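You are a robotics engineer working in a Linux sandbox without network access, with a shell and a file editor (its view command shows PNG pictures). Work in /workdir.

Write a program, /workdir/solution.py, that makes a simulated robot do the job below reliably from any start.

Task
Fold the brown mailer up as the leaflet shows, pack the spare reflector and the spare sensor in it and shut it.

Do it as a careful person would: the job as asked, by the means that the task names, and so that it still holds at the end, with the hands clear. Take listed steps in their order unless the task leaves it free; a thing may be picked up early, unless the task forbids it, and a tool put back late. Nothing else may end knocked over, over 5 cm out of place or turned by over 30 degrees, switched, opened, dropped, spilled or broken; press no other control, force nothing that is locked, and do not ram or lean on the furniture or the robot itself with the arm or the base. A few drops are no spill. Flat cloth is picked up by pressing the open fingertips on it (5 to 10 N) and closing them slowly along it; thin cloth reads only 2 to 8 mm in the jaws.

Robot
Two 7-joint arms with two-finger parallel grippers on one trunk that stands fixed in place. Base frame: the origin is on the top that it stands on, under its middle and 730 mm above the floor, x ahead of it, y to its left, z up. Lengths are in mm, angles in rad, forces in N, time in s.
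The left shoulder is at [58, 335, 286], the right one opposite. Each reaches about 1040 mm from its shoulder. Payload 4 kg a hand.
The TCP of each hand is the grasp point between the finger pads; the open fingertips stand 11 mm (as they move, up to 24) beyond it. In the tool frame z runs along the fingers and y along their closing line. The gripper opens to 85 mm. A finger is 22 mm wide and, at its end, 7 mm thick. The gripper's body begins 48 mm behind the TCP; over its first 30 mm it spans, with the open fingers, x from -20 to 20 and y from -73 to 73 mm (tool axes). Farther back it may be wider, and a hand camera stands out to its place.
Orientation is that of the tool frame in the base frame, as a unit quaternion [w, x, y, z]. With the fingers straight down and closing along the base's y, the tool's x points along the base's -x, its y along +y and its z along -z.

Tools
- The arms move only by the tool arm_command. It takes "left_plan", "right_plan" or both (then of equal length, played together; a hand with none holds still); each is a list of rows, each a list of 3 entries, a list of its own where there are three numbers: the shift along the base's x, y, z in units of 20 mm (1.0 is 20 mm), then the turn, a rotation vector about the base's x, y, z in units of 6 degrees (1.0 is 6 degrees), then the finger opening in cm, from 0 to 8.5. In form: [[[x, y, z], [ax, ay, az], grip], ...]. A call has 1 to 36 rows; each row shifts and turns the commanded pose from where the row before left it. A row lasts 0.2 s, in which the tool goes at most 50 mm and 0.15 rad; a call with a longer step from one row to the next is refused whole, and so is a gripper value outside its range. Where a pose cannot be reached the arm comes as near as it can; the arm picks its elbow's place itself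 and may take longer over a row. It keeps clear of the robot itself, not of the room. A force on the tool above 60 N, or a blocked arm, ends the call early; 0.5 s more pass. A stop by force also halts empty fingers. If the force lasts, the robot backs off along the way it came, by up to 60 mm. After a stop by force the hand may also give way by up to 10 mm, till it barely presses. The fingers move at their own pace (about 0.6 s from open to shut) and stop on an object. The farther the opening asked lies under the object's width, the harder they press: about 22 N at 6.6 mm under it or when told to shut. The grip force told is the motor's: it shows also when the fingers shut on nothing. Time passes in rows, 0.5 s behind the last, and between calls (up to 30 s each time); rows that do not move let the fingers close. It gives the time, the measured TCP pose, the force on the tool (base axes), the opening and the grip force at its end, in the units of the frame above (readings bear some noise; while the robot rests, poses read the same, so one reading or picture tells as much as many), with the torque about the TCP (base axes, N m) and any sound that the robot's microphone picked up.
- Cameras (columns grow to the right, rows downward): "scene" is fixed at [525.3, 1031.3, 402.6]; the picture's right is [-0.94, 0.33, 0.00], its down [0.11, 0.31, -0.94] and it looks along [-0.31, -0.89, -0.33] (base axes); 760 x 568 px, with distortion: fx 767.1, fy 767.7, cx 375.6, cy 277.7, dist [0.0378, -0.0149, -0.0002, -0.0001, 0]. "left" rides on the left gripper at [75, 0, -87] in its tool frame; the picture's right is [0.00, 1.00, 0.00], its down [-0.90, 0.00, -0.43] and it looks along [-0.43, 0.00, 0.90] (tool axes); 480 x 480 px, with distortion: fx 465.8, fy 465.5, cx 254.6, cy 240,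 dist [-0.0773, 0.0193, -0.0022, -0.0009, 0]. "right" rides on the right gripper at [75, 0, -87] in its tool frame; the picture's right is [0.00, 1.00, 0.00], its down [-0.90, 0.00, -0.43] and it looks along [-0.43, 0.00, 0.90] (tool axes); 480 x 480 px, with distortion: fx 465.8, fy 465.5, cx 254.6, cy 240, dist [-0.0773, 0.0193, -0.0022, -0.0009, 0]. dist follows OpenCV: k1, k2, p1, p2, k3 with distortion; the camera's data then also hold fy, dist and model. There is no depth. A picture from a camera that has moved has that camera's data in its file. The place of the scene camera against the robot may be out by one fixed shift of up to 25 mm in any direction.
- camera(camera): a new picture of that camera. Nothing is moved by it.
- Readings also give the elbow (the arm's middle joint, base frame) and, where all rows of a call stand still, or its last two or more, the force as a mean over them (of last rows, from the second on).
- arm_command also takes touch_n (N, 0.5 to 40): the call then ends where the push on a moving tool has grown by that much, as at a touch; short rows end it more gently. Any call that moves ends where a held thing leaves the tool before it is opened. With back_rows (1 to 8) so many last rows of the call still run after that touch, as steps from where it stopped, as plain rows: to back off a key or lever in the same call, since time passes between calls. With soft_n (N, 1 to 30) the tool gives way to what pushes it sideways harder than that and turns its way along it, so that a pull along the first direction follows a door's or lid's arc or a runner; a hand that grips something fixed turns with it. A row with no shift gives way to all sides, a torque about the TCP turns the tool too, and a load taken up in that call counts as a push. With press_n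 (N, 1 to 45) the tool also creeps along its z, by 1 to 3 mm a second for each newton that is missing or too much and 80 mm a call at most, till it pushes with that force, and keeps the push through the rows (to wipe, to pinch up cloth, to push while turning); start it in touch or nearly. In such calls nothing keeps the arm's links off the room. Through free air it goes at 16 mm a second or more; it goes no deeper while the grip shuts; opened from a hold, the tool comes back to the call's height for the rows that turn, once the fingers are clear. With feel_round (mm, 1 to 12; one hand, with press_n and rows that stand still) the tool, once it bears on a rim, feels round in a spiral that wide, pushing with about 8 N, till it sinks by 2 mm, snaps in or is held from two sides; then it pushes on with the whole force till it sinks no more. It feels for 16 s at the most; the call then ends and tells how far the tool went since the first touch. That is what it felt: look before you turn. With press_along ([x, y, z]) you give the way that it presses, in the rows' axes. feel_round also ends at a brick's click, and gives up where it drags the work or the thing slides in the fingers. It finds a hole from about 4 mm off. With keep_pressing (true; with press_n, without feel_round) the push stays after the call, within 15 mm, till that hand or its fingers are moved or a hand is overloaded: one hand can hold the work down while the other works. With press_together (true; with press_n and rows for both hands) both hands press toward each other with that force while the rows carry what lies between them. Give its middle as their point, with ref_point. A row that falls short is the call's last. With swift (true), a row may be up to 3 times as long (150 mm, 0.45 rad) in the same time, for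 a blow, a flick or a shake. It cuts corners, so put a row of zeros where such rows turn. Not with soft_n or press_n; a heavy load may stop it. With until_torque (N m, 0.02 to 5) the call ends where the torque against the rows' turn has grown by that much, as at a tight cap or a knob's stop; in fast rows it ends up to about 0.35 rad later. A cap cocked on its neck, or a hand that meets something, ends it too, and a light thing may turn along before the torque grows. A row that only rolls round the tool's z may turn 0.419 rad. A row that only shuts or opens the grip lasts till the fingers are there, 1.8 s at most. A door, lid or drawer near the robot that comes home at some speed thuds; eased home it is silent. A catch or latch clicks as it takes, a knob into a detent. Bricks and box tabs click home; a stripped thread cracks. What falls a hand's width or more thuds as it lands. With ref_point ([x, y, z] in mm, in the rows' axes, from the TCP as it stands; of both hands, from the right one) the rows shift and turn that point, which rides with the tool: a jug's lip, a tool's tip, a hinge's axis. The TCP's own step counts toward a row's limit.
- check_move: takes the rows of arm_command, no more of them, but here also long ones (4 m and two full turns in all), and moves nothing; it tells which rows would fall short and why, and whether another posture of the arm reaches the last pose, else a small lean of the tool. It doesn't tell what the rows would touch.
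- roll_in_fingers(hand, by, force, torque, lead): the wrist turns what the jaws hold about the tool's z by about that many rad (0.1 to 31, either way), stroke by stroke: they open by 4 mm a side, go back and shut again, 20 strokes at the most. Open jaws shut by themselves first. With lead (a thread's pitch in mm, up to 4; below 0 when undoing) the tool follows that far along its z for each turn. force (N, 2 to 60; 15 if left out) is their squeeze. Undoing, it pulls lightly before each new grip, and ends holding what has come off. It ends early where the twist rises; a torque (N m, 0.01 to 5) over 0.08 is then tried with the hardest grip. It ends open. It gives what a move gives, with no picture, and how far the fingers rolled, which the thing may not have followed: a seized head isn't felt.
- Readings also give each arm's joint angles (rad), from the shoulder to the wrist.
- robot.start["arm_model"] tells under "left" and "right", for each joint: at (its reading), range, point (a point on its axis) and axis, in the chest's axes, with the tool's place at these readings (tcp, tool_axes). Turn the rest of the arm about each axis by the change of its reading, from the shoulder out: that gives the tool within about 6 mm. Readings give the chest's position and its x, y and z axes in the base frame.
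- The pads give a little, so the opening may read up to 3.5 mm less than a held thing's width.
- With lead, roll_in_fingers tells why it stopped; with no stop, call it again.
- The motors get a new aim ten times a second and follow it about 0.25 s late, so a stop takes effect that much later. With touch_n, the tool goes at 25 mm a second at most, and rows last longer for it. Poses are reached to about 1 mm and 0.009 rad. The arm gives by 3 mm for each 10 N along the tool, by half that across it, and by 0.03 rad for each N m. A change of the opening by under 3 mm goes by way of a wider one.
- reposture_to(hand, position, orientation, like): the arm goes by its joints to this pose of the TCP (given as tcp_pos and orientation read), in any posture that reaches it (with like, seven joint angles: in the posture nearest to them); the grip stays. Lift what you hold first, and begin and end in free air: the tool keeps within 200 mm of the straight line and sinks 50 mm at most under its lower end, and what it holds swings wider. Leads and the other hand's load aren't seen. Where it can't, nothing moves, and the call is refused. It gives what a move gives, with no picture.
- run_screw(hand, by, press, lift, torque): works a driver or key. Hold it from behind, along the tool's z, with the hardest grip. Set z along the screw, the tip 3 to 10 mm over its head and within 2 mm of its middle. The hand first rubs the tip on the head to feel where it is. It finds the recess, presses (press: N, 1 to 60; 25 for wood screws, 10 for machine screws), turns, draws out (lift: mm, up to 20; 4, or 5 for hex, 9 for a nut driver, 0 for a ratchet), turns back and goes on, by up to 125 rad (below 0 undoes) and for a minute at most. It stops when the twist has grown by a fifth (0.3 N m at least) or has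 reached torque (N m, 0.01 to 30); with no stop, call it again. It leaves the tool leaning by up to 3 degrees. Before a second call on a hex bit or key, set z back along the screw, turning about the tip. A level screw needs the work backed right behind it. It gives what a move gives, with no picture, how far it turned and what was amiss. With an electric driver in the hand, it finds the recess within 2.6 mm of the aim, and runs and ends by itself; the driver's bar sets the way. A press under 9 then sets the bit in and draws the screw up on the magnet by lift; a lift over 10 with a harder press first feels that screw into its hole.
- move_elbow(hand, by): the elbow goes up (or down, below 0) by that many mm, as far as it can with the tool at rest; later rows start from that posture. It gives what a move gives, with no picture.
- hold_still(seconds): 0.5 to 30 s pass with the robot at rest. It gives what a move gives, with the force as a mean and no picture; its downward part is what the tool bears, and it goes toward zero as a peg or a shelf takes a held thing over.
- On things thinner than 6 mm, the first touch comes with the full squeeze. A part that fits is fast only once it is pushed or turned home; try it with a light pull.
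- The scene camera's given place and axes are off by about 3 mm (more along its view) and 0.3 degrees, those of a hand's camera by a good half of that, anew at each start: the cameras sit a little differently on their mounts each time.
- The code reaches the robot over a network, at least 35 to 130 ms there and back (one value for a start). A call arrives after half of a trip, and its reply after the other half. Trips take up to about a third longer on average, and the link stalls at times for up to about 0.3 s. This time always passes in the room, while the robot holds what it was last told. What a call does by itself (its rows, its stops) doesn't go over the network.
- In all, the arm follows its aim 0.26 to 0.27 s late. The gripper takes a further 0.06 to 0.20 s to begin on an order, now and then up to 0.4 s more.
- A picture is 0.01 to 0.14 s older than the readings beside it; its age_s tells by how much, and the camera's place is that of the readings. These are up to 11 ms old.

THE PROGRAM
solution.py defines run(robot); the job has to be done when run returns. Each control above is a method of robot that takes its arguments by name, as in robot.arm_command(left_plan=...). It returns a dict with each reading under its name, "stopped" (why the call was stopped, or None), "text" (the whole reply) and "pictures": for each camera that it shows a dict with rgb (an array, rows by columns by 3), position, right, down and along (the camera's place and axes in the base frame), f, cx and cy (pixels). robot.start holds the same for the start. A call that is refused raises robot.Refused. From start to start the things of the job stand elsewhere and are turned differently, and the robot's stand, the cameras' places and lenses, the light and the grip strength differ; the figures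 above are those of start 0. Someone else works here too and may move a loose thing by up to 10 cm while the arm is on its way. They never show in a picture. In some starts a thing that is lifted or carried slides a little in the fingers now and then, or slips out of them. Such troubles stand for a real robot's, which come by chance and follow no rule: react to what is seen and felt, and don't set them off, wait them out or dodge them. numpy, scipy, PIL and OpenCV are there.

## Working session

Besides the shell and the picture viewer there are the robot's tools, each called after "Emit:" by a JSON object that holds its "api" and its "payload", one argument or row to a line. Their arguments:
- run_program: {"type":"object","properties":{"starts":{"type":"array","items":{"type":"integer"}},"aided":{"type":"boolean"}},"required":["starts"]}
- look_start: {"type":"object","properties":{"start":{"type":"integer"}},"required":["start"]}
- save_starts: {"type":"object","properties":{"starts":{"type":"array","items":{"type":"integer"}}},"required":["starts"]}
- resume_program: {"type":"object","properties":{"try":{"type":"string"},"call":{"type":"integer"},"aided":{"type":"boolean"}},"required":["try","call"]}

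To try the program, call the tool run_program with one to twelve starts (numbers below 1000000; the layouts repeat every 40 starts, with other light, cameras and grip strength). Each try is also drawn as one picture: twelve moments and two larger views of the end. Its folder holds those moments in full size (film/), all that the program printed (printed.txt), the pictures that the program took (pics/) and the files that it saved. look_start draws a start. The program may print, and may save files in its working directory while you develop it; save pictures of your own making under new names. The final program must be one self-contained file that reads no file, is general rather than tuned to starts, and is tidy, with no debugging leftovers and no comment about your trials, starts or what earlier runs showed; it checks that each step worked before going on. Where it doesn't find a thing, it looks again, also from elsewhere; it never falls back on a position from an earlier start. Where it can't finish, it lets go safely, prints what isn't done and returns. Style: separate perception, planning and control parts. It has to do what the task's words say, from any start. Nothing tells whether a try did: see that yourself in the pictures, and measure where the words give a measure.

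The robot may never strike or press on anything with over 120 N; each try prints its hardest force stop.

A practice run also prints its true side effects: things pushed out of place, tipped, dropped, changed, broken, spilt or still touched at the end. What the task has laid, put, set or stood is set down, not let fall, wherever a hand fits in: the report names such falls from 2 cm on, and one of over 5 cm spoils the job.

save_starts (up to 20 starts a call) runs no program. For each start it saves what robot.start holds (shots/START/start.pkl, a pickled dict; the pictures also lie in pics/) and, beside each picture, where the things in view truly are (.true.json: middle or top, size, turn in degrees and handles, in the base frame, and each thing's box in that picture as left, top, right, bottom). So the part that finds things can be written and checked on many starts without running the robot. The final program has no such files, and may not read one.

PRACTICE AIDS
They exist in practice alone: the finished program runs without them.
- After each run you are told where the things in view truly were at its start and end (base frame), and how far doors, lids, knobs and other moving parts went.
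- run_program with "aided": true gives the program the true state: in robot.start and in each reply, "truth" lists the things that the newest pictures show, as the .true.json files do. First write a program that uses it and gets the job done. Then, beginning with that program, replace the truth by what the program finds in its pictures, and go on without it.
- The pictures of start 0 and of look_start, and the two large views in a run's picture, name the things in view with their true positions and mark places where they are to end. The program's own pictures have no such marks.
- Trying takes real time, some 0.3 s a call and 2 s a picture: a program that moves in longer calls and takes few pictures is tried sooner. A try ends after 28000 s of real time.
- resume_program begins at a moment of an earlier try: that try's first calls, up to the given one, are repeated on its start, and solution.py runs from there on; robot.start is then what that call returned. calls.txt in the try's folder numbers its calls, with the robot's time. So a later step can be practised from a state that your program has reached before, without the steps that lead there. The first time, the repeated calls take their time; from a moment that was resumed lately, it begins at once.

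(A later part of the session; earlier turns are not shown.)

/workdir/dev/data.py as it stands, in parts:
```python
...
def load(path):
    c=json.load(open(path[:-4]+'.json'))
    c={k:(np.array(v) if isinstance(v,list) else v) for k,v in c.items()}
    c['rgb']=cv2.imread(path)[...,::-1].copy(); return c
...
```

```bash
cd /workdir && cat dev/roll_stats.py; python3 - <<'E'
import re,glob
for d in sorted(glob.glob('runs/069*')+glob.glob('runs/07[345]*')):
    try: L=open(d+'/log.txt').read().split('\n')
    except: continue
    st={}; out=[]; n=0
    for l in L:
        if l.startswith('#'):
            prev=dict(st)
            for k,v in re.findall(r' (\w+)=(-?\d+)',l.split('|')[1]): st[k]=int(v)
            if 'bend_wall_over' in l:
                n+=1
                if n%6==1: out.append(f"B{prev.get('B')} Lid{prev.get('Lid')} F{prev.get('F')} x{prev.get('x')} yaw{prev.get('yaw')}")
                if n%6==2: out.append(f"-> x{st.get('x')} yaw{st.get('yaw')} W{st.get('rW',0)},{st.get('lW',0)}")
                if n%6==4: out.append(f"T{st.get('rT')},{st.get('lT')} "+(re.search(r' e\S+',l) or [''])[0]+' |')
    print(d[5:],*out)
E
```

```text
import re,sys,glob
for r in sorted(sum((glob.glob(f'runs/{n}_start*') for n in sys.argv[1:]),[])):
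    st={}; out=[]; first=None; seen=None; k=0
    for l in open(r+'/log.txt'):
        if l.startswith('SEEN'):
            m=re.search(r'mis=\S+ ([-\d.]+),([-\d.]+),([-\d.]+)',l); seen=tuple(map(float,m.groups()))
        if not l.startswith('#'): continue
        for a,b in re.findall(r'(\w+)=(-?\d+)',l.split('|')[1]): st[a]=int(b)
        m=re.match(r'#\d+ bend_wall_over:(\d+) (\w) (\S+)( e\S+)?( F\S+)?',l)
        if not m: continue
        n=int(m[1])
        if first is None: first=n
        s='r' if m[2]=='l' else 'l'; d=n-first
        f=lambda:f"{st.get(s+'O',0)}/{st.get(s+'T',0)}/{st.get(s+'I',0)}"
        if d==0: out.append(f"| {m[2]} F{st['F']} B{st['B']} dy={seen[1]-st.get('y',0):+.0f}")
        if d==4: out.append(f"{f()} ->")
        if d==6: out.append(f"{f()}{m[5] or ''}")
    print(r[5:],' '.join(out[:6]))
069_start10 B90 LidNone F88 x279 yaw90 -> x276 yaw92 W0,0 T5,1  | B90 LidNone F88 x276 yaw92 -> x272 yaw90 W0,0 T94,2  | B85 LidNone F86 x272 yaw90 -> x272 yaw90 W0,0
069_start29 B90 LidNone F87 x280 yaw90 -> x280 yaw90 W0,0 T4,1  | B90 LidNone F87 x280 yaw90 -> x282 yaw90 W0,0 T94,2  | B86 LidNone F87 x282 yaw90 -> x282 yaw90 W0,0
069_start45 B87 LidNone F87 x278 yaw90 -> x278 yaw90 W0,0 T5,1  | B87 LidNone F87 x280 yaw90 -> x280 yaw90 W0,0 T94,2  | B87 LidNone F87 x280 yaw90 -> x280 yaw90 W0,0
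069_start52 B89 LidNone F88 x279 yaw90 -> x279 yaw90 W0,0 T5,1  | B89 LidNone F88 x279 yaw90 -> x281 yaw90 W0,0 T94,2  | B85 LidNone F88 x281 yaw90 -> x281 yaw90 W0,0
069_start60 B89 LidNone F88 x279 yaw90 -> x277 yaw92 W0,0 T5,1  | B89 LidNone F88 x277 yaw92 -> x274 yaw90 W0,0 T94,2  | B87 LidNone F88 x274 yaw90 -> x274 yaw90 W0,0
069_start69 B90 Lid0 F87 x280 yaw91 -> x278 yaw91 W0,0 T5,1  | B90 Lid0 F87 x278 yaw91 -> x278 yaw91 W0,0 T94,2  | B85 Lid0 F87 x278 yaw91 -> x278 yaw91 W0,0
073_start1 B89 LidNone F88 x277 yaw90 -> x277 yaw90 W0,0 T5,1  | B89 LidNone F88 x277 yaw90 -> x277 yaw90 W0,0 T94,2  | B85 LidNone F88 x275 yaw90 -> x275 yaw90 W0,0
073_start14 B90 LidNone F88 x279 yaw90 -> x279 yaw90 W0,0 T5,1  | B90 LidNone F88 x279 yaw90 -> x281 yaw90 W0,0 T94,2  | B86 LidNone F88 x281 yaw90 -> x281 yaw90 W0,0
073_start20 B90 LidNone F87 x280 yaw90 -> x280 yaw90 W0,0 T5,1  | B90 LidNone F87 x280 yaw90 -> x282 yaw90 W0,0 T94,2  | B86 LidNone F87 x282 yaw90 -> x282 yaw90 W0,0
073_start43 B90 LidNone F87 x378 yaw90 -> x376 yaw88 W0,0 T1,4  | B90 LidNone F87 x376 yaw88 -> x376 yaw88 W0,0 T2,95  | B85 LidNone F87 x376 yaw90 -> x376 yaw90 W0,0
073_start49 B88 LidNone F88 x377 yaw88 -> x375 yaw88 W0,0 T1,5  | B88 LidNone F88 x375 yaw88 -> x375 yaw90 W0,0 T2,95  | B85 LidNone F88 x375 yaw90 -> x375 yaw90 W0,0
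073_start9 B90 LidNone F87 x379 yaw90 -> x379 yaw88 W0,0 T1,4  | B90 LidNone F87 x379 yaw88 -> x379 yaw90 W0,0 T2,94  | B85 LidNone F85 x379 yaw90 -> x379 yaw90 W0,0
074_start112 B87 LidNone F88 x278 yaw90 -> x278 yaw90 W0,0 T5,1  | B87 LidNone F88 x278 yaw90 -> x276 yaw90 W0,0 T94,2  | B87 LidNone F88 x276 yaw90 -> x276 yaw90 W0,0
074_start114 B91 LidNone F92 x279 yaw92 -> x277 yaw92 W0,0 T5,1  | B91 LidNone F92 x277 yaw92 -> x275 yaw90 W0,0 T94,2  | B89 LidNone F88 x275 yaw90 -> x275 yaw90 W0,0
074_start118 B89 LidNone F88 x278 yaw90 -> x278 yaw92 W0,0 T4,1  | B89 LidNone F88 x278 yaw92 -> x276 yaw90 W0,0 T94,2  | B85 LidNone F85 x276 yaw90 -> x276 yaw90 W0,0
074_start80 B89 LidNone F87 x279 yaw89 -> x279 yaw91 W0,0 T5,1  | B89 LidNone F87 x279 yaw91 -> x275 yaw89 W0,0 T94,2  | B85 LidNone F87 x275 yaw89 -> x275 yaw89 W0,0
074_start82 B90 LidNone F87 x276 yaw92 -> x276 yaw92 W0,0 T5,1  | B90 LidNone F87 x276 yaw92 -> x272 yaw90 W0,0 T94,2  | B86 LidNone F87 x272 yaw90 -> x272 yaw90 W0,0
074_start84 B89 LidNone F87 x280 yaw90 -> x278 yaw92 W0,0 T4,1  | B89 LidNone F87 x278 yaw92 -> x276 yaw90 W0,0 T94,2  | B86 LidNone F87 x276 yaw90 -> x276 yaw90 W0,0
074_start86 B90 LidNone F88 x277 yaw92 -> x275 yaw92 W0,0 T2,1  | B90 LidNone F88 x275 yaw92 -> x275 yaw92 W0,0 T94,2  | B85 LidNone F88 x275 yaw92 -> x275 yaw92 W0,0
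074_start87 B90 LidNone F87 x280 yaw90 -> x280 yaw90 W0,0 T5,1  | B90 LidNone F87 x280 yaw90 -> x282 yaw90 W0,0 T94,2  | B86 LidNone F87 x282 yaw90 -> x282 yaw90 W0,0
074_start88 B90 LidNone F88 x280 yaw90 -> x280 yaw90 W0,0 T5,1  | B90 LidNone F88 x280 yaw90 -> x278 yaw90 W0,0 T94,2  | B85 LidNone F88 x278 yaw90 -> x278 yaw90 W0,0
074_start89 B90 LidNone F87 x379 yaw90 -> x379 yaw90 W0,0 T1,4  | B90 LidNone F87 x379 yaw90 -> x377 yaw90 W0,0 T2,95  | B86 LidNone F87 x375 yaw90 -> x375 yaw90 W0,0
074_start91 B89 LidNone F87 x281 yaw91 -> x281 yaw91 W0,0 T4,1  | B89 LidNone F87 x281 yaw91 -> x279 yaw91 W0,0 T94,2  | B85 LidNone F85 x279 yaw89 -> x279 yaw89 W0,0
074_start98 B89 LidNone F88 x278 yaw91 -> x278 yaw91 W0,0 T5,1  | B89 LidNone F88 x278 yaw91 -> x276 yaw91 W0,0 T94,2  | B85 LidNone F88 x276 yaw91 -> x276 yaw91 W0,0
075_start129
075_start81 B90 LidNone F87 x280 yaw90 -> x280 yaw90 W0,0 T5,1  | B90 LidNone F87 x280 yaw90 -> x278 yaw90 W0,0 T94,2  | B86 LidNone F87 x278 yaw90 -> x278 yaw90 W0,0
075_start83 B90 LidNone F87 x380 yaw90 -> x378 yaw88 W0,0 T1,5  | B90 LidNone F87 x378 yaw88 -> x378 yaw88 W0,0 T2,94  | B85 LidNone F85 x378 yaw90 -> x378 yaw90 W0,0
075_start85 B92 LidNone F87 x280 yaw90 -> x277 yaw92 W-3,0 T5,1  | B92 LidNone F87 x277 yaw92
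075_start90 B89 LidNone F87 x279 yaw90 -> x276 yaw92 W0,0 T4,1  | B89 LidNone F87 x276 yaw92 -> x267 yaw90 W0,0 T94,2  | B85 LidNone F87 x267 yaw90 -> x267 yaw90 W0,0
075_start92 B89 LidNone F88 x279 yaw91 -> x277 yaw93 W0,0 T4,1  | B89 LidNone F88 x277 yaw93 -> x277 yaw91 W0,0 T94,2  | B87 LidNone F88 x277 yaw91 -> x277 yaw91 W0,0
075_start93 B89 LidNone F87 x279 yaw90 -> x279 yaw90 W0,0 T6,1  | B89 LidNone F87 x279 yaw90 -> x281 yaw90 W0,0 T94,2  | B86 LidNone F87 x281 yaw90 -> x281 yaw90 W0,0
075_start94 B88 LidNone F88 x278 yaw90 -> x278 yaw90 W0,0 T4,1  | B88 LidNone F88 x278 yaw90 -> x278 yaw90 W0,0 T94,2  | B85 LidNone F88 x278 yaw90 -> x278 yaw90 W0,0
075_start95 B86 LidNone F87 x279 yaw90 -> x279 yaw90 W0,0 T5,1  | B86 LidNone F87 x279 yaw90 -> x279 yaw90 W0,0 T94,2  | B86 LidNone F87 x279 yaw90 -> x279 yaw90 W0,0
075_start96 B89 LidNone F87 x277 yaw92 -> x277 yaw92 W0,0 T5,1  | B89 LidNone F87 x277 yaw92 -> x280 yaw90 W0,0 T94,2  | B86 LidNone F87 x280 yaw90 -> x280 yaw90 W0,0
075_start97 B87 LidNone F87 x280 yaw90 -> x280 yaw90 W0,0 T5,1  | B87 LidNone F87 x280 yaw90 -> x278 yaw90 W0,0 T94,2  | B87 LidNone F87 x278 yaw90 -> x278 yaw90 W0,0
075_start99 B88 LidNone F88 x280 yaw90 -> x277 yaw92 W0,0 T4,1  | B88 LidNone F88 x277 yaw92 -> x279 yaw92 W0,0 T94,2  | B86 LidNone F88 x279 yaw90 -> x279 yaw90 W0,0
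```

```bash
cd /workdir && ls shots | head -50 | tr '\n' ' '; python3 - <<'E'
import pickle,glob,numpy as np
np.set_printoptions(precision=2,suppress=True,linewidth=200)
for n in range(40):
    try: s=pickle.load(open(f'shots/{n}/start.pkl','rb'))
    except Exception as e: print(n,e); continue
    print(n,np.round(s['left_tcp_pos']),np.round(s['left_elbow']),np.round(s['right_tcp_pos']),np.round(s['right_elbow']),s['right_orientation'])
E
grep -h "draw_in" runs/0[67]*/log.txt | cut -c1-150 | sort | uniq | head -60
```

```text
0 1 10 11 12 13 14 15 16 17 18 19 2 20 21 22 23 24 25 26 27 28 29 3 30 31 32 33 34 35 36 37 38 39 4 5 6 7 8 9 0 [461. 595. 272.] [233. 394. 667.] [374.  35. 281.] [ 180. -196.  671.] [0.0, 0.0, 1.0, 0.0]
1 [542. -39. 310.] [307. 168. 585.] [ 460. -553.  298.] [ 221. -356.  673.] [0.0, 0.0, 1.0, 0.0]
2 [446. 113. 278.] [220. 316. 674.] [ 437. -324.  295.] [ 212. -544.  614.] [0.0, 0.0, 1.0, 0.0]
3 [467. 419. 236.] [217. 268. 671.] [376.  26. 253.] [ 180. -201.  668.] [0.0, 0.0, 1.0, 0.0]
4 [476. 515. 332.] [220. 331. 677.] [374.  41. 252.] [ 188. -190.  659.] [0.0, 0.0, 1.0, 0.0]
5 [542. -39. 283.] [302. 164. 588.] [  98. -803.  289.] [ 140. -498.  662.] [0.0, 0.0, 1.0, -0.001]
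6 [509. 367. 314.] [238. 208. 650.] [372. -54. 320.] [ 154. -268.  696.] [0.0, 0.0, 1.0, 0.0]
7 [467. 279. 305.] [197. 432. 672.] [ 438. -140.  290.] [ 208. -340.  681.] [0.0, 0.0, 1.0, 0.0]
8 [368.  78. 328.] [147. 295. 696.] [ 237. -628.  250.] [ 102. -376.  700.] [0.0, 0.0, 1.0, 0.0]
9 [543. -16. 306.] [303. 190. 594.] [  62. -677.  319.] [  62. -373.  705.] [0.0, 0.0, 1.0, 0.0]
10 [538. -81. 318.] [323. 136. 552.] [ 435. -493.  251.] [ 205. -318.  681.] [0.0, 0.0, 1.0, 0.0]
11 [444. 120. 316.] [203. 317. 680.] [ 455. -296.  303.] [ 229. -514.  622.] [0.0, 0.0, 1.0, 0.0]
12 [373. -51. 278.] [185. 189. 663.] [ 166. -662.  280.] [  87. -383.  703.] [0.0, 0.0, 1.0, 0.0]
13 [424. 178. 320.] [166. 350. 692.] [ 442. -127.  254.] [ 227. -330.  671.] [0.0, 0.0, 1.0, 0.0]
14 [411. 206. 283.] [154. 362. 693.] [450. -94. 271.] [ 230. -301.  670.] [0.0, 0.0, 1.0, 0.0]
15 [416. 196. 336.] [150. 355. 699.] [ 445. -118.  321.] [ 213. -328.  678.] [0.0, 0.0, 1.0, 0.0]
16 [373. -53. 233.] [204. 187. 654.] [ 353. -535.  342.] [ 110. -346.  705.] [0.0, 0.0, 1.0, 0.0]
17 [211. 781. 287.] [148. 481. 669.] [376.  10. 264.] [ 177. -214.  674.] [0.0, 0.0, 1.0, 0.0]
18 [543.  10. 286.] [301. 215. 607.] [ 457. -387.  258.] [ 230. -182.  638.] [0.0, 0.0, 1.0, 0.0]
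19 [458.  45. 265.] [243. 260. 659.] [ 435. -326.  284.] [ 218. -550.  606.] [0.0, 0.001, 1.0, 0.0]
20 [537. -80. 315.] [323. 140. 552.] [  69. -805.  270.] [ 106. -505.  663.] [0.0, 0.0, 1.0, 0.0]
21 [543.   2. 302.] [311. 216. 605.] [ 522. -542.  233.] [ 290. -351.  638.] [0.0, 0.0, 1.0, 0.0]
22 [452. -86. 257.] [230. 130. 616.] [ 397. -501.  292.] [ 150. -331.  699.] [0.0, 0.0, 1.0, 0.0]
23 [439. 448. 288.] [191. 272. 685.] [371.  60. 310.] [ 176. -183.  662.] [0.0, 0.0, 1.0, 0.001]
24 [369. -73. 341.] [180. 177. 662.] [ 398. -547.  290.] [ 167. -351.  693.] [0.0, 0.0, 1.0, 0.0]
25 [538.  74. 334.] [288. 261. 635.] [ 442. -317.  243.] [ 245. -560.  588.] [0.0, 0.001, 1.0, 0.0]
26 [376. -12. 268.] [186. 221. 671.] [  70. -806.  242.] [ 103. -515.  662.] [0.0, 0.0, 1.0, 0.0]
27 [543. -27. 295.] [309. 180. 592.] [ 379. -499.  320.] [ 121. -335.  702.] [0.0, 0.0, 1.0, 0.0]
28 [428. 169. 254.] [198. 348. 682.] [ 485. -246.  241.] [ 241. -414.  656.] [0.0, 0.0, 1.0, 0.0]
29 [403. 222. 316.] [167. 421. 684.] [ 437. -143.  263.] [ 214. -336.  679.] [0.0, 0.0, 1.0, 0.0]
30 [448. 101. 263.] [228. 307. 675.] [ 499. -287.  263.] [ 237. -443.  652.] [0.0, 0.0, 1.0, 0.0]
31 [430. 161. 288.] [189. 345. 686.] [ 470. -272.  337.] [ 225. -468.  648.] [0.001, 0.0, 1.0, 0.0]
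32 [374. -40. 261.] [196. 200. 662.] [ 432. -616.  312.] [ 210. -399.  676.] [0.0, 0.0, 1.0, 0.0]
33 [425. 175. 260.] [190. 348. 687.] [ 505. -201.  233.] [ 277. -395.  641.] [0.0, 0.0, 1.0, 0.0]
34 [372. -57. 341.] [218. 214. 658.] [ 407. -477.  322.] [ 144. -314.  696.] [0.0, 0.0, 1.0, 0.001]
35 [438. 138. 268.] [209. 329. 680.] [ 479. -256.  256.] [ 228. -418.  661.] [0.0, 0.0, 1.0, 0.0]
36 [456.  60. 240.] [245. 271. 658.] [ 429. -403.  340.] [ 159. -250.  685.] [0.001, 0.0, 1.0, 0.0]
37 [376.  18. 260.] [176. 237. 680.] [ 456. -450.  239.] [ 213. -296.  678.] [0.0, 0.0, 1.0, 0.0]
38 [439. 135. 269.] [212. 325. 677.] [ 472. -271.  273.] [ 261. -501.  614.] [0.0, 0.001, 1.0, 0.0]
39 [434. 153. 328.] [185. 339. 688.] [ 486. -244.  235.] [ 243. -411.  656.] [0.0, 0.0, 1.0, 0.0]
#1 draw_in:1114 r 272,-423,400 g85 j7=-2.958 sw77 | x=227 y=-67 yaw=85 
#1 draw_in:1118 l 282,378,400 g85 j7=-3.063 sw49 | x=177 y=94 yaw=-115 
#1 draw_in:1118 r 132,-548,400 g85 | x=229 y=-113 yaw=77 
#1 draw_in:1118 r 263,-441,400 g85 sw65 | x=275 y=-140 yaw=80 
#1 draw_in:1118 r 272,-423,400 g85 j7=-2.958 sw77 | x=227 y=-67 yaw=85 
#1 draw_in:1118 r 60,-559,399 g85 | x=130 y=-121 yaw=-91 
#1 draw_in:1118 r 66,-559,401 g85 | x=222 y=-104 yaw=62 
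#1 draw_in:1181 l 282,378,400 g85 j7=-3.063 sw49 | x=177 y=94 yaw=-115 
#1 draw_in:1181 r 61,-560,398 g85 | x=130 y=-121 yaw=-91 
#1 draw_in:1194 l 253,456,401 g86 | x=177 y=94 yaw=-115 
#1 draw_in:1194 r 259,-442,399 g85 sw63 | x=258 y=-129 yaw=106 
#1 draw_in:1194 r 60,-559,399 g85 | x=130 y=-121 yaw=-91 
#1 draw_in:1194 r 63,-560,401 g85 | x=130 y=-121 yaw=-91 
#1 draw_in:1194 r 65,-558,399 g85 sw49 | x=222 y=-104 yaw=62 
#1 draw_in:1202 l 277,406,400 g85 j7=-3.061 EL-39,388,692 sw87 | x=202 y=122 yaw=54 
#1 draw_in:1202 l 281,388,400 g85 sw-183 | x=258 y=75 yaw=58 
#1 draw_in:1202 l 286,368,402 g85 j7=-3.06 | x=254 y=68 yaw=56 
#1 draw_in:1202 r 179,-526,399 g85 | x=229 y=-67 yaw=81 
#1 draw_in:1202 r 260,-441,399 g86 sw72 | x=252 y=-150 yaw=55 
#1 draw_in:1202 r 274,-409,400 g85 j7=-3.044 EL-42,-384,693 sw86 | x=211 y=-67 yaw=115 
#1 draw_in:1202 r 282,-388,401 g85 sw-183 | x=204 y=-77 yaw=92 
#1 draw_in:1202 r 66,-562,400 e3,-2,0 g85 sw64 | x=130 y=-121 yaw=-91 
#1 draw_in:1203 l 132,546,398 g85 | x=240 y=227 yaw=111 
#1 draw_in:1203 l 282,395,400 g85 j7=-3.06 EL-32,378,695 sw71 | x=177 y=94 yaw=-115 
#1 draw_in:1203 r 128,-546,400 e-3,3,0 g85 | x=229 y=-113 yaw=77 
#1 draw_in:1203 r 199,-698,427 e60,-153,27 g85 EL103,-441,686 | x=227 y=-67 yaw=85 stopped in row 5 (right hand): the force on the tool passed its lim
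#1 draw_in:1203 r 234,-478,400 g85 | x=250 y=-128 yaw=81 
#1 draw_in:1203 r 243,-468,400 g85 | x=258 y=-129 yaw=106 
#1 draw_in:1203 r 252,-455,400 g85 | x=275 y=-140 yaw=80 
#1 draw_in:1203 r 276,-402,401 g85 j7=-3.065 EL-36,-386,690 sw84 | x=130 y=-121 yaw=-91 
#1 draw_in:1203 r 286,-380,399 g85 j7=-3.061 sw50 | x=209 y=-44 yaw=65 
```

View /workdir/runs/075_start90/film.png

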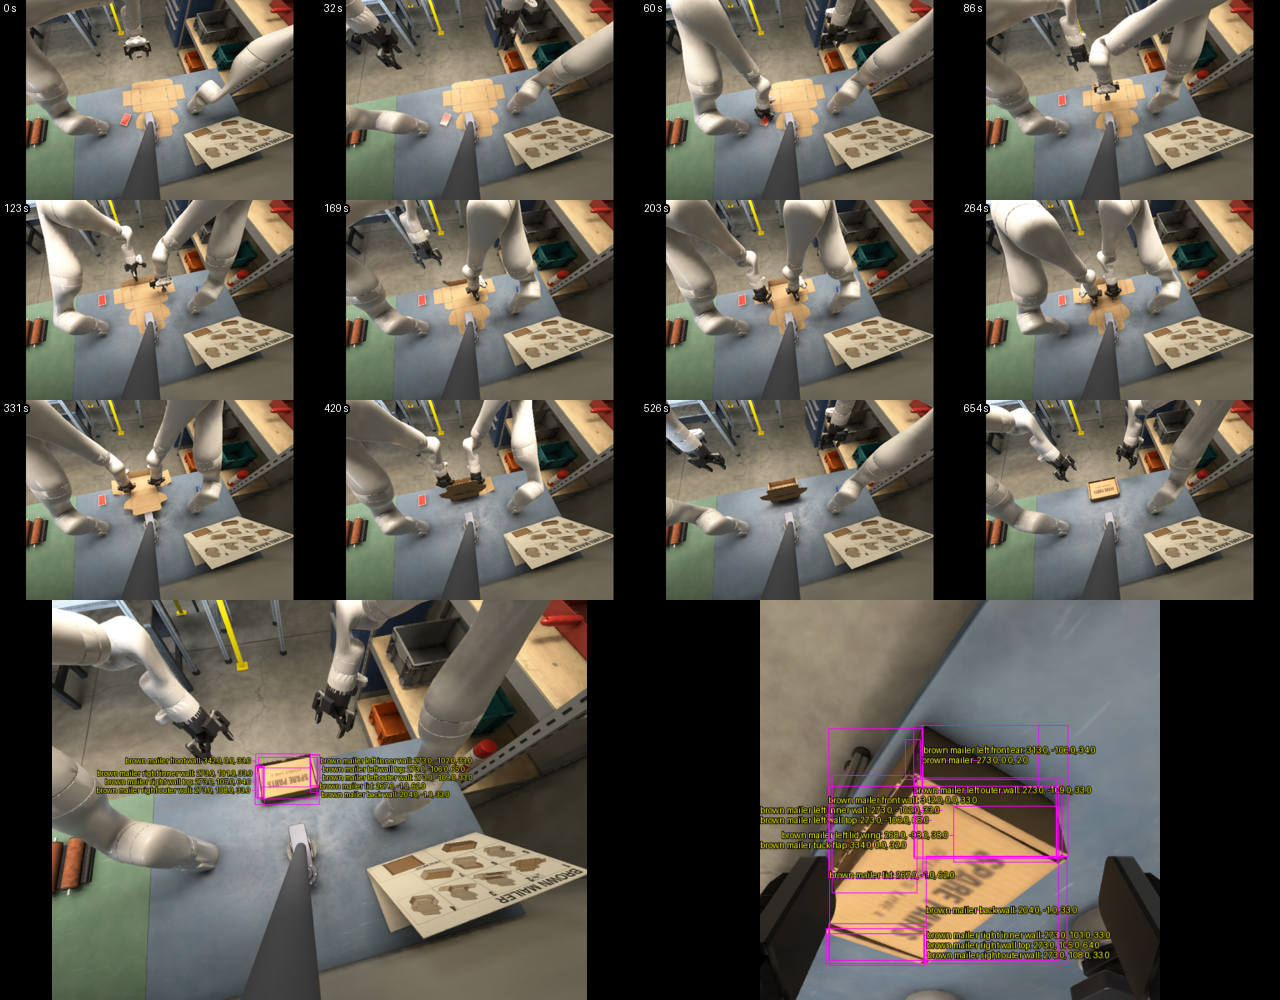

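Emit:
{"api": "save_starts", "payload": {
  "starts": [90,129,93,85]
}}

```text
shots/90: start.pkl, pics/000_scene.true.json, pics/000_right.true.json, pics/000_left.true.json
shots/129: start.pkl, pics/000_scene.true.json, pics/000_right.true.json, pics/000_left.true.json
shots/93: start.pkl, pics/000_scene.true.json, pics/000_right.true.json, pics/000_left.true.json
shots/85: start.pkl, pics/000_scene.true.json, pics/000_right.true.json, pics/000_left.true.json
```

```bash
cd /workdir && ls runs/075_start90/film runs/075_start90/pics | head -40; head -3 runs/075_start90/calls.txt
```

```text
runs/075_start90/film:
00_0s.png
01_32s.png
02_60s.png
03_86s.png
04_123s.png
05_169s.png
06_203s.png
07_264s.png
08_331s.png
09_420s.png
10_526s.png
11_654s.png

runs/075_start90/pics:
000_left.json
000_left.png
000_right.json
000_right.png
000_scene.json
000_scene.png
005_left.json
005_left.png
006_right.json
006_right.png
009_left.json
009_left.png
010_right.json
010_right.png
015_left.json
015_left.png
016_right.json
016_right.png
029_left.json
029_left.png
038_left.json
038_left.png
052_left.json
052_left.png
060_left.json
1 1.4 s arm_command
2 9.2 s arm_command
3 11.2 s arm_command
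```

```bash
cd /workdir && python3 - <<'E'
import pickle,glob,numpy as np
np.set_printoptions(precision=2,suppress=True,linewidth=200)
for n in (10,90,9,129):
    s=pickle.load(open(f'shots/{n}/start.pkl','rb'))
    print(n,np.round(s['left_tcp_pos']),np.round(s['left_elbow']),np.round(s['right_tcp_pos']),np.round(s['right_elbow']),s['right_orientation'],s['right_joint angles'])
    c=s['pictures']['scene']; print({k:v for k,v in c.items() if k!='rgb'})
E
cat dev/sheet.py; python3 dev/sheet.py 2 700 shots/90/pics/000_scene.png shots/90/pics/000_right.png runs/075_start90/film/00_0s.png shots/10/pics/000_scene.png
```

```text
10 [538. -81. 318.] [323. 136. 552.] [ 435. -493.  251.] [ 205. -318.  681.] [0.0, 0.0, 1.0, 0.0] [0.129, 0.339, 0.731, 1.716, -0.241, 1.18, -2.475]
{'position': array([ 480.5, -125.5, 1425.2]), 'right': array([-0.09,  1.  ,  0.  ]), 'down': array([ 0.96,  0.09, -0.26]), 'along': array([-0.26, -0.02, -0.96]), 'f': 767.1, 'cx': 375.6, 'cy': 277.7, 'fy': 767.7, 'dist': array([ 0.04, -0.01, -0.  , -0.  ,  0.  ]), 'model': 'radial', 'age_s': 0.033}
90 [375. -21. 270.] [186. 216. 671.] [ 221. -768.  443.] [ 119. -482.  672.] [0.0, 0.0, 1.0, -0.001] [-1.175, 0.393, 0.087, 0.929, -0.035, 1.82, -1.895]
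{'position': array([-96.4, -15. , 776.9]), 'right': array([-0.23, -0.97,  0.  ]), 'down': array([-0.91,  0.21, -0.37]), 'along': array([ 0.36, -0.08, -0.93]), 'f': 307.2, 'cx': 375.6, 'cy': 277.7, 'fy': 307.5, 'dist': array([ 0.04, -0.01, -0.  , -0.  ,  0.  ]), 'model': 'radial', 'age_s': 0.023}
9 [543. -16. 306.] [303. 190. 594.] [  62. -677.  319.] [  62. -373.  705.] [0.0, 0.0, 1.0, 0.0] [-1.419, 0.096, 0.166, 1.717, -0.016, 1.328, -1.553]
{'position': array([-99.4, -23.4, 776.7]), 'right': array([-0.36, -0.93,  0.  ]), 'down': array([-0.87,  0.34, -0.36]), 'along': array([ 0.34, -0.13, -0.93]), 'f': 368.2, 'cx': 375.6, 'cy': 277.7, 'fy': 368.5, 'dist': array([ 0.04, -0.01, -0.  , -0.  ,  0.  ]), 'model': 'radial', 'age_s': 0.047}
129 [543.  -0. 330.] [291. 180. 607.] [ 432. -455.  295.] [ 188. -272.  684.] [0.0, 0.0, 1.0, 0.001] [0.482, 0.323, 1.091, 1.676, -0.295, 1.325, -2.48]
{'position': array([ -61.3,  -60.1, 1156.3]), 'right': array([-0.64, -0.77,  0.  ]), 'down': array([-0.76,  0.63, -0.17]), 'along': array([ 0.13, -0.11, -0.98]), 'f': 591.2, 'cx': 375.6, 'cy': 277.7, 'fy': 591.6, 'dist': array([ 0.04, -0.01, -0.  , -0.  ,  0.  ]), 'model': 'radial', 'age_s': 0.071}
import sys,glob,cv2,numpy as np
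def sheet(files,out,cols=4,size=360):
    ims=[]
    for f in files:
        im=cv2.imread(f) if isinstance(f,str) else f
        h,w=im.shape[:2]; k=size/max(h,w); im=cv2.resize(im,(int(w*k),int(h*k)),interpolation=cv2.INTER_AREA)
        c=np.zeros((size,size,3),np.uint8); c[:im.shape[0],:im.shape[1]]=im
        if isinstance(f,str): cv2.putText(c,f.split('/')[-1][:-4],(3,14),0,0.45,(0,255,255),1)
        ims.append(c)
    while len(ims)%cols: ims.append(ims[0]*0)
    cv2.imwrite(out,np.vstack([np.hstack(ims[i:i+cols]) for i in range(0,len(ims),cols)]))
if __name__=='__main__':
    sheet(sys.argv[3:],'/workdir/pics/a.png',int(sys.argv[1]),int(sys.argv[2]))
```

View /workdir/pics/a.png

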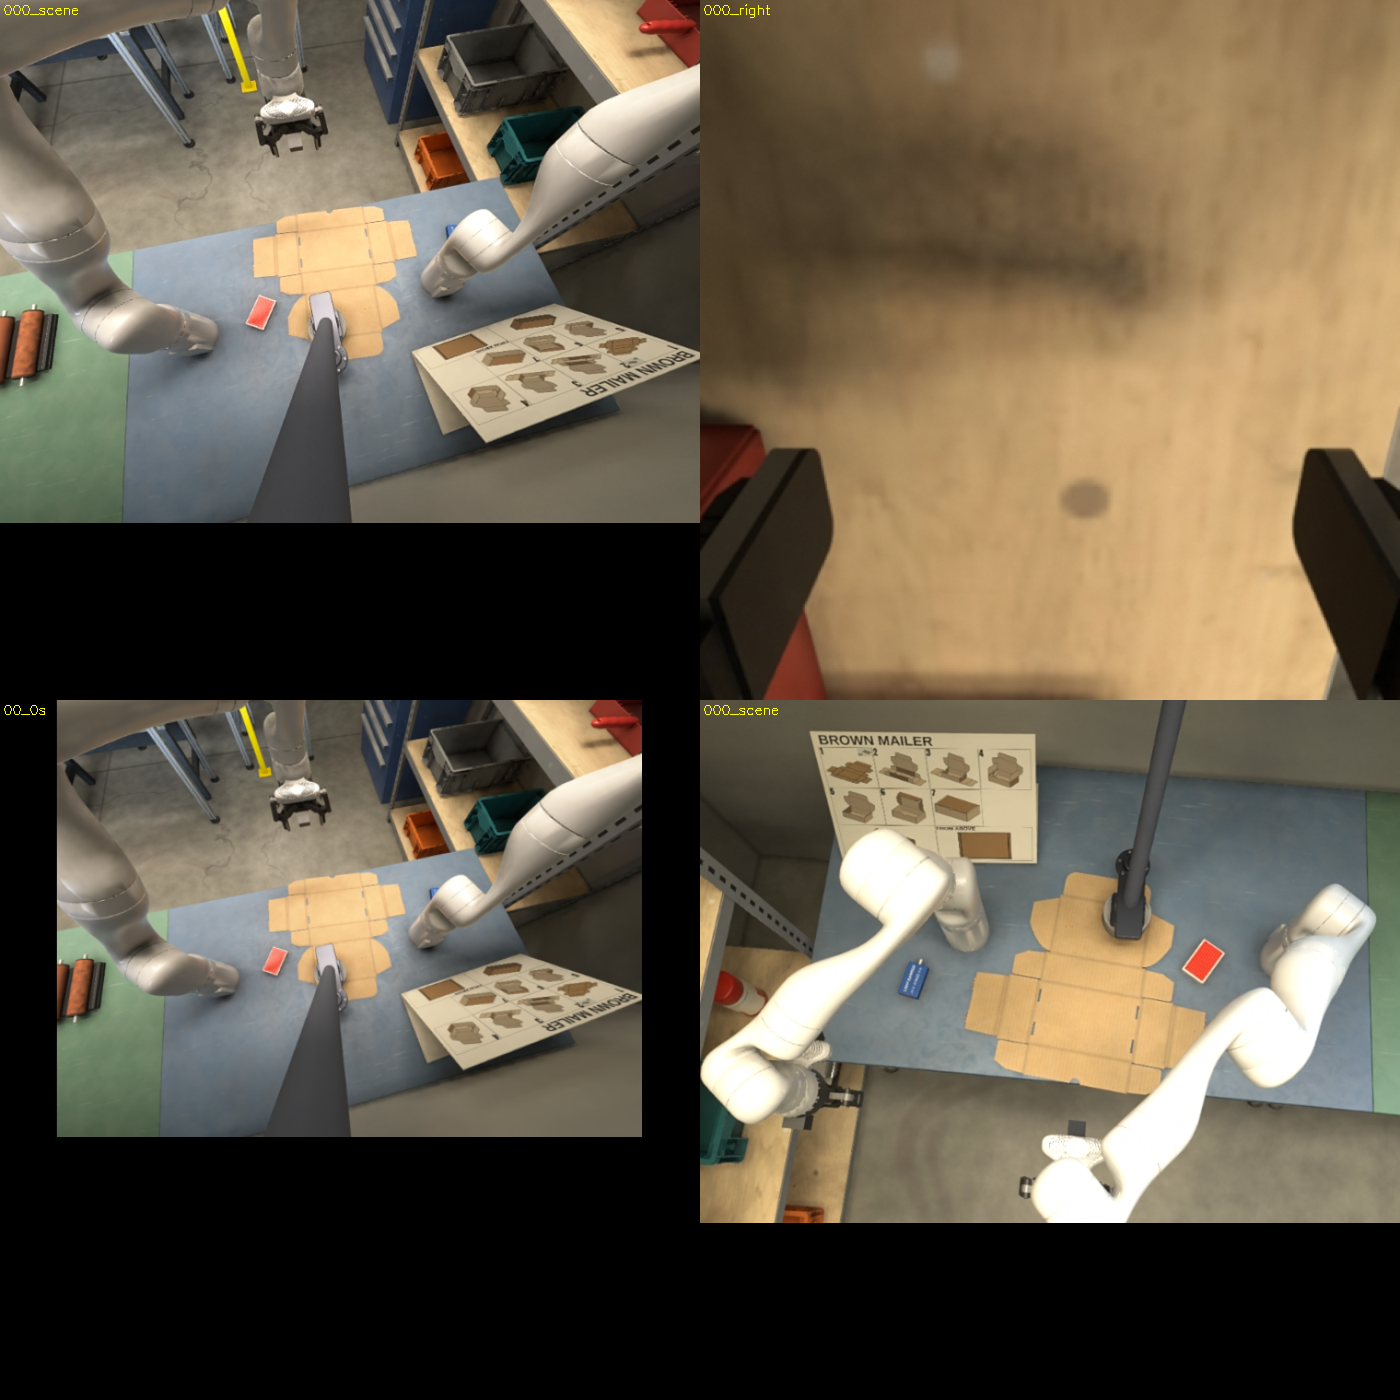

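```bash
cd /workdir && python3 - <<'E'
import re,glob,collections
M=collections.defaultdict(list)
for d in sorted(glob.glob('runs/07[345]*')):
    for l in open(d+'/log.txt'):
        if l.startswith('#'):
            fn=l.split()[1].split(':')[0]
            for m in re.finditer(r'EL(-?\d+),(-?\d+),(-?\d+)',l):
                M[fn,'L' if int(m[2])>0 else 'R'].append((abs(int(m[2])),int(m[1]),d[5:],l.split()[0]))
for k,v in M.items(): v.sort(reverse=True); print(k,len(v),v[:4])
E
grep -h -A4 "pin:" runs/07[45]*/log.txt | grep -c "left the tool"; sed -n 55,75p runs/075_start93/log.txt | cut -c1-200
```

```text
('views_from', 'R') 57 [(406, 29, '073_start49', '#12'), (405, 31, '074_start88', '#6'), (405, 26, '074_start98', '#12'), (403, 34, '075_start129', '#12')]
('go_home', 'R') 70 [(482, 241, '074_start82', '#1'), (440, 146, '075_start92', '#262'), (431, 256, '073_start43', '#263'), (430, 232, '074_start118', '#1')]
('transfer', 'R') 42 [(583, 238, '074_start112', '#217'), (583, 238, '074_start112', '#216'), (560, 221, '074_start112', '#215'), (559, 225, '074_start89', '#239')]
('approach', 'R') 9 [(539, 206, '074_start112', '#213'), (497, 221, '074_start89', '#235'), (494, 220, '073_start49', '#250'), (490, 211, '073_start9', '#231')]
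('views_from', 'L') 36 [(439, 93, '075_start129', '#40'), (438, 95, '075_start129', '#43'), (438, 93, '075_start129', '#34'), (438, 92, '075_start129', '#37')]
('go_home', 'L') 43 [(457, 207, '075_start95', '#1'), (447, 208, '074_start87', '#1'), (444, 212, '075_start94', '#1'), (439, 280, '075_start93', '#1')]
('approach', 'L') 4 [(416, 330, '075_start94', '#183'), (414, 332, '073_start14', '#184'), (404, 318, '075_start97', '#204'), (381, 304, '075_start95', '#201')]
('transfer', 'L') 17 [(442, 369, '075_start94', '#187'), (440, 371, '073_start14', '#188'), (438, 370, '073_start14', '#187'), (438, 366, '075_start94', '#186')]
('enter_wings', 'R') 16 [(391, 47, '075_start81', '#258'), (391, 47, '074_start82', '#236'), (387, 46, '074_start118', '#220'), (383, 42, '075_start90', '#230')]
('crease_tuck', 'R') 7 [(413, 433, '075_start83', '#254'), (412, 433, '073_start43', '#261'), (409, 376, '075_start83', '#255'), (407, 375, '073_start43', '#262')]
('stand_by', 'R') 6 [(400, 59, '075_start83', '#48'), (399, 130, '074_start89', '#269'), (390, 137, '073_start49', '#284'), (376, 153, '073_start9', '#50')]
('fetch_blank', 'R') 3 [(381, 182, '073_start9', '#63'), (374, 179, '074_start89', '#63'), (374, 178, '073_start49', '#63')]
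('fold_front_wall', 'R') 6 [(384, 344, '073_start9', '#90'), (384, 332, '074_start89', '#89'), (382, 334, '073_start9', '#89'), (378, 347, '074_start89', '#90')]
('raise_edge', 'R') 24 [(453, 278, '074_start89', '#142'), (451, 274, '074_start89', '#139'), (445, 279, '074_start89', '#140'), (432, 326, '073_start9', '#138')]
('ease_back', 'R') 3 [(446, 277, '074_start89', '#144'), (424, 326, '073_start49', '#157'), (419, 321, '073_start9', '#140')]
('crease_side', 'R') 1 [(407, 295, '073_start49', '#158')]
('bend_wall_over', 'R') 3 [(421, 335, '073_start9', '#174'), (412, 333, '074_start89', '#178'), (410, 339, '073_start49', '#192')]
('leave_wing', 'R') 1 [(379, 317, '073_start49', '#302')]
('pinch_ears', 'R') 1 [(370, 232, '073_start9', '#149')]
('hands_off', 'R') 2 [(466, 233, '074_start114', '#26'), (374, 113, '074_start114', '#28')]
('let_go', 'R') 1 [(424, 188, '074_start114', '#27')]
('draw_in', 'L') 2 [(388, -39, '074_start84', '#1'), (378, -32, '075_start83', '#1')]
('draw_in', 'R') 3 [(441, 103, '075_start90', '#1'), (386, -36, '075_start129', '#1'), (384, -42, '074_start98', '#1')]
0
#48 attempt:1319 l 302,150,390 g85 r 276,-128,408 e0,1,18 g85 | 
SEEN#50 attempt:1319 mis=0.032 166.9,22.5,84.5 F=2 rfe=-0 lfe=-0
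#51 go_home:1188 l 302,150,390 g85 | 
REPOSTURE left [360.2 250.2 329.3] sw2 None
#53 go_home:1188 r 276,-128,407 e0,1,12 g85 | 
REPOSTURE right [ 360.  -250.2  329.8] sw3 None
#55 fetch_blank:1571 l 359,250,181 g85 r 360,-250,181 g85 | 
check left right every row is in reach
handle 1 40 (0, 0, 0) -90 (40, 45, 3.0) (180, 0)
#57 fetch_blank:1583 l 266,165,252 g85 r 125,66,164 g85 sw63 | 
#58 pin:1284 r 125,67,22 g85 sw62 | 
#59 pin:1285 r 125,67,13 e-1,1,10 F-1,-5,26 g85 sw61 | 
#60 pin:1289 r 125,67,13 e-1,1,16 F-2,-8,40 g85 sw61 | 
SEEN#61 pin_and_check:1537 mis=0.002 166.1,22.8,84.5 
#62 fetch_blank:1587 l 317,48,29 g0 | 
#63 fetch_blank:1588 l 299,50,55 e12,-1,3 F19,2,5 g0 sw-46 | x=164 y=24 F=30 
#64 fetch_blank:1589 l 257,53,69 F4,-2,0 g0 sw-48 | F=80 
#65 ease_back:1527 l 311,50,28 g0 | F=38 
#66 fetch_blank:1591 l 265,164,248 g85 | 
SEEN#67 fetch_blank:1591 mis=0.002 163.7,24.1,84.3 F=37
#68 fetch_blank:1594 l 277,54,81 g60 | 
```

Emit:
{"api": "save_starts", "payload": {
  "starts": [130,131,132,133,134,135,136,137,138,139,140,141,142,143,144,145,146,147,148,149]
}}

```text
shots/130: start.pkl, pics/000_scene.true.json, pics/000_right.true.json, pics/000_left.true.json
shots/131: start.pkl, pics/000_scene.true.json, pics/000_right.true.json, pics/000_left.true.json
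shots/132: start.pkl, pics/000_scene.true.json, pics/000_right.true.json, pics/000_left.true.json
shots/133: start.pkl, pics/000_scene.true.json, pics/000_right.true.json, pics/000_left.true.json
shots/134: start.pkl, pics/000_scene.true.json, pics/000_right.true.json, pics/000_left.true.json
shots/135: start.pkl, pics/000_scene.true.json, pics/000_right.true.json, pics/000_left.true.json
shots/136: start.pkl, pics/000_scene.true.json, pics/000_right.true.json, pics/000_left.true.json
shots/137: start.pkl, pics/000_scene.true.json, pics/000_right.true.json, pics/000_left.true.json
shots/138: start.pkl, pics/000_scene.true.json, pics/000_right.true.json, pics/000_left.true.json
shots/139: start.pkl, pics/000_scene.true.json, pics/000_right.true.json, pics/000_left.true.json
shots/140: start.pkl, pics/000_scene.true.json, pics/000_right.true.json, pics/000_left.true.json
shots/141: start.pkl, pics/000_scene.true.json, pics/000_right.true.json, pics/000_left.true.json
shots/142: start.pkl, pics/000_scene.true.json, pics/000_right.true.json, pics/000_left.true.json
shots/143: start.pkl, pics/000_scene.true.json, pics/000_right.true.json, pics/000_left.true.json
shots/144: start.pkl, pics/000_scene.true.json, pics/000_right.true.json, pics/000_left.true.json
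shots/145: start.pkl, pics/000_scene.true.json, pics/000_right.true.json, pics/000_left.true.json
shots/146: start.pkl, pics/000_scene.true.json, pics/000_right.true.json, pics/000_left.true.json
shots/147: start.pkl, pics/000_scene.true.json, pics/000_right.true.json, pics/000_left.true.json
shots/148: start.pkl, pics/000_scene.true.json, pics/000_right.true.json, pics/000_left.true.json
shots/149: start.pkl, pics/000_scene.true.json, pics/000_right.true.json, pics/000_left.true.json
```

Emit:
{"api": "save_starts", "payload": {
  "starts": [150,151,152,153,154,155,156,157,158,159,160,161,162,163,164,165,166,167,168,169]
}}

```text
shots/150: start.pkl, pics/000_scene.true.json, pics/000_right.true.json, pics/000_left.true.json
shots/151: start.pkl, pics/000_scene.true.json, pics/000_right.true.json, pics/000_left.true.json
shots/152: start.pkl, pics/000_scene.true.json, pics/000_right.true.json, pics/000_left.true.json
shots/153: start.pkl, pics/000_scene.true.json, pics/000_right.true.json, pics/000_left.true.json
shots/154: start.pkl, pics/000_scene.true.json, pics/000_right.true.json, pics/000_left.true.json
shots/155: start.pkl, pics/000_scene.true.json, pics/000_right.true.json, pics/000_left.true.json
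shots/156: start.pkl, pics/000_scene.true.json, pics/000_right.true.json, pics/000_left.true.json
shots/157: start.pkl, pics/000_scene.true.json, pics/000_right.true.json, pics/000_left.true.json
shots/158: start.pkl, pics/000_scene.true.json, pics/000_right.true.json, pics/000_left.true.json
shots/159: start.pkl, pics/000_scene.true.json, pics/000_right.true.json, pics/000_left.true.json
shots/160: start.pkl, pics/000_scene.true.json, pics/000_right.true.json, pics/000_left.true.json
shots/161: start.pkl, pics/000_scene.true.json, pics/000_right.true.json, pics/000_left.true.json
shots/162: start.pkl, pics/000_scene.true.json, pics/000_right.true.json, pics/000_left.true.json
shots/163: start.pkl, pics/000_scene.true.json, pics/000_right.true.json, pics/000_left.true.json
shots/164: start.pkl, pics/000_scene.true.json, pics/000_right.true.json, pics/000_left.true.json
shots/165: start.pkl, pics/000_scene.true.json, pics/000_right.true.json, pics/000_left.true.json
shots/166: start.pkl, pics/000_scene.true.json, pics/000_right.true.json, pics/000_left.true.json
shots/167: start.pkl, pics/000_scene.true.json, pics/000_right.true.json, pics/000_left.true.json
shots/168: start.pkl, pics/000_scene.true.json, pics/000_right.true.json, pics/000_left.true.json
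shots/169: start.pkl, pics/000_scene.true.json, pics/000_right.true.json, pics/000_left.true.json
```

```bash
cd /workdir && python3 - <<'E'
import pickle,glob,numpy as np
for n in range(130,170):
    s=pickle.load(open(f'shots/{n}/start.pkl','rb'))
    r=lambda k:','.join(f'{x:.0f}' for x in s[k])
    print(n,f'L{n%40}',r('left_tcp_pos'),'|',r('right_tcp_pos'),'| EL',r('left_elbow'),r('right_elbow'), 'sh',[round(s['arm_model'][h]['joints'][1]['point'][1]) if 'joints' in s['arm_model'][h] else '' for h in ('left','right')])
print(s['arm_model']['left'])
E
```

```text
130 L10 376,-12,269 | 84,-797,463 | EL 189,218,670 -50,-553,626 sh ['', '']
131 L11 434,153,292 | 463,-285,235 | EL 197,338,683 212,-434,663 sh ['', '']
132 L12 540,-64,320 | 166,-662,298 | EL 322,153,563 81,-376,705 sh ['', '']
133 L13 508,292,281 | 430,-164,276 | EL 240,448,644 200,-357,679 sh ['', '']
134 L14 467,339,248 | 435,-150,315 | EL 237,545,600 195,-345,683 sh ['', '']
135 L15 519,267,294 | 445,-115,303 | EL 271,454,633 216,-326,677 sh ['', '']
136 L16 543,-7,297 | 406,-478,327 | EL 303,201,603 144,-316,700 sh ['', '']
137 L17 323,494,248 | 375,25,282 | EL 92,342,704 178,-204,674 sh ['', '']
138 L18 540,57,316 | 498,-369,321 | EL 298,257,625 226,-212,650 sh ['', '']
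139 L19 456,60,263 | 448,-307,290 | EL 239,273,661 231,-532,617 sh ['', '']
140 L20 540,-63,323 | 444,-553,307 | EL 310,147,567 208,-358,681 sh ['', '']
141 L21 373,-51,336 | 428,-459,246 | EL 171,186,670 199,-280,681 sh ['', '']
142 L22 452,-82,293 | 427,-459,268 | EL 224,138,618 189,-283,684 sh ['', '']
143 L23 67,801,272 | 375,29,288 | EL 76,498,672 175,-202,672 sh ['', '']
144 L24 543,-18,286 | 504,-582,251 | EL 304,186,598 280,-373,642 sh ['', '']
145 L25 451,90,316 | 470,-274,272 | EL 212,290,675 259,-504,615 sh ['', '']
146 L26 373,-51,271 | 468,-623,260 | EL 215,208,658 253,-410,652 sh ['', '']
147 L27 373,-51,278 | 479,-581,255 | EL 185,191,662 253,-380,658 sh ['', '']
148 L28 409,210,340 | 482,-251,299 | EL 135,360,702 258,-473,631 sh ['', '']
149 L29 413,201,336 | 430,-164,296 | EL 174,404,682 194,-358,684 sh ['', '']
150 L30 440,134,269 | 536,-308,259 | EL 209,322,680 275,-472,620 sh ['', '']
151 L31 506,198,255 | 428,-168,282 | EL 274,396,642 194,-358,682 sh ['', '']
152 L32 453,-78,342 | 451,-513,324 | EL 235,148,621 200,-331,682 sh ['', '']
153 L33 478,258,310 | 423,-182,324 | EL 216,424,664 172,-364,688 sh ['', '']
154 L34 453,-78,309 | 363,-511,334 | EL 227,139,622 107,-338,705 sh ['', '']
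155 L35 437,142,315 | 454,-300,261 | EL 193,330,683 246,-534,602 sh ['', '']
156 L36 588,50,242 | 458,-428,235 | EL 346,243,582 226,-250,665 sh ['', '']
157 L37 459,29,239 | 121,-671,321 | EL 253,245,652 66,-371,705 sh ['', '']
158 L38 448,104,262 | 470,-338,316 | EL 230,306,671 207,-506,640 sh ['', '']
159 L39 433,155,326 | 436,-146,312 | EL 186,338,692 196,-342,686 sh ['', '']
160 L0 508,546,247 | 374,38,339 | EL 278,353,647 166,-196,669 sh ['', '']
161 L1 538,-77,292 | 474,-579,305 | EL 322,146,562 245,-367,662 sh ['', '']
162 L2 447,107,275 | 438,-321,310 | EL 224,315,671 210,-536,621 sh ['', '']
163 L3 512,533,268 | 376,19,281 | EL 278,329,645 176,-211,670 sh ['', '']
164 L4 482,576,298 | 369,72,342 | EL 250,364,656 177,-175,660 sh ['', '']
165 L5 542,-40,300 | 506,-568,278 | EL 308,167,586 276,-359,646 sh ['', '']
166 L6 457,293,310 | 535,-95,256 | EL 197,464,660 300,-298,628 sh ['', '']
167 L7 522,347,298 | 534,-99,236 | EL 245,202,643 308,-300,624 sh ['', '']
168 L8 459,22,239 | 435,-326,248 | EL 229,209,653 188,-156,651 sh ['', '']
169 L9 376,-0,243 | 62,-677,322 | EL 172,204,674 62,-373,705 sh ['', '']
{'at': [0.90216, 0.40561, 0.14277, 1.55928, -0.06074, 1.18124, 2.39372], 'range': [[-3.05433, 3.05433], [-2.19911, 2.19911], [-3.05433, 3.05433], [0.03491, 2.53073], [-3.05433, 3.05433], [-2.04204, 2.04204], [-3.05433, 3.05433]], 'point': [[60.0, 330.0, -128.3], [64.2, 333.3, 0.0], [120.7, 272.2, 193.4], [167.7, 202.5, 386.3], [304.6, 66.8, 306.8], [376.3, 0.0, 266.5], [376.2, -0.1, 99.1]], 'axis': [[0.0, 0.0, -1.0], [0.7847, 0.6199, 0.0], [0.2446, -0.3096, 0.9189], [0.6957, 0.7162, 0.0561], [0.6782, -0.6291, -0.3799], [0.68, 0.7332, -0.0001], [-0.0001, 0.0, -1.0]], 'slides': [False, False, False, False, False, False, False], 'tcp': [376.2, -0.1, -43.0], 'tool_axes':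 [[-1.0, 0.0, 0.0001], [0.0, 1.0, 0.0], [-0.0001, 0.0, -1.0]]}
```

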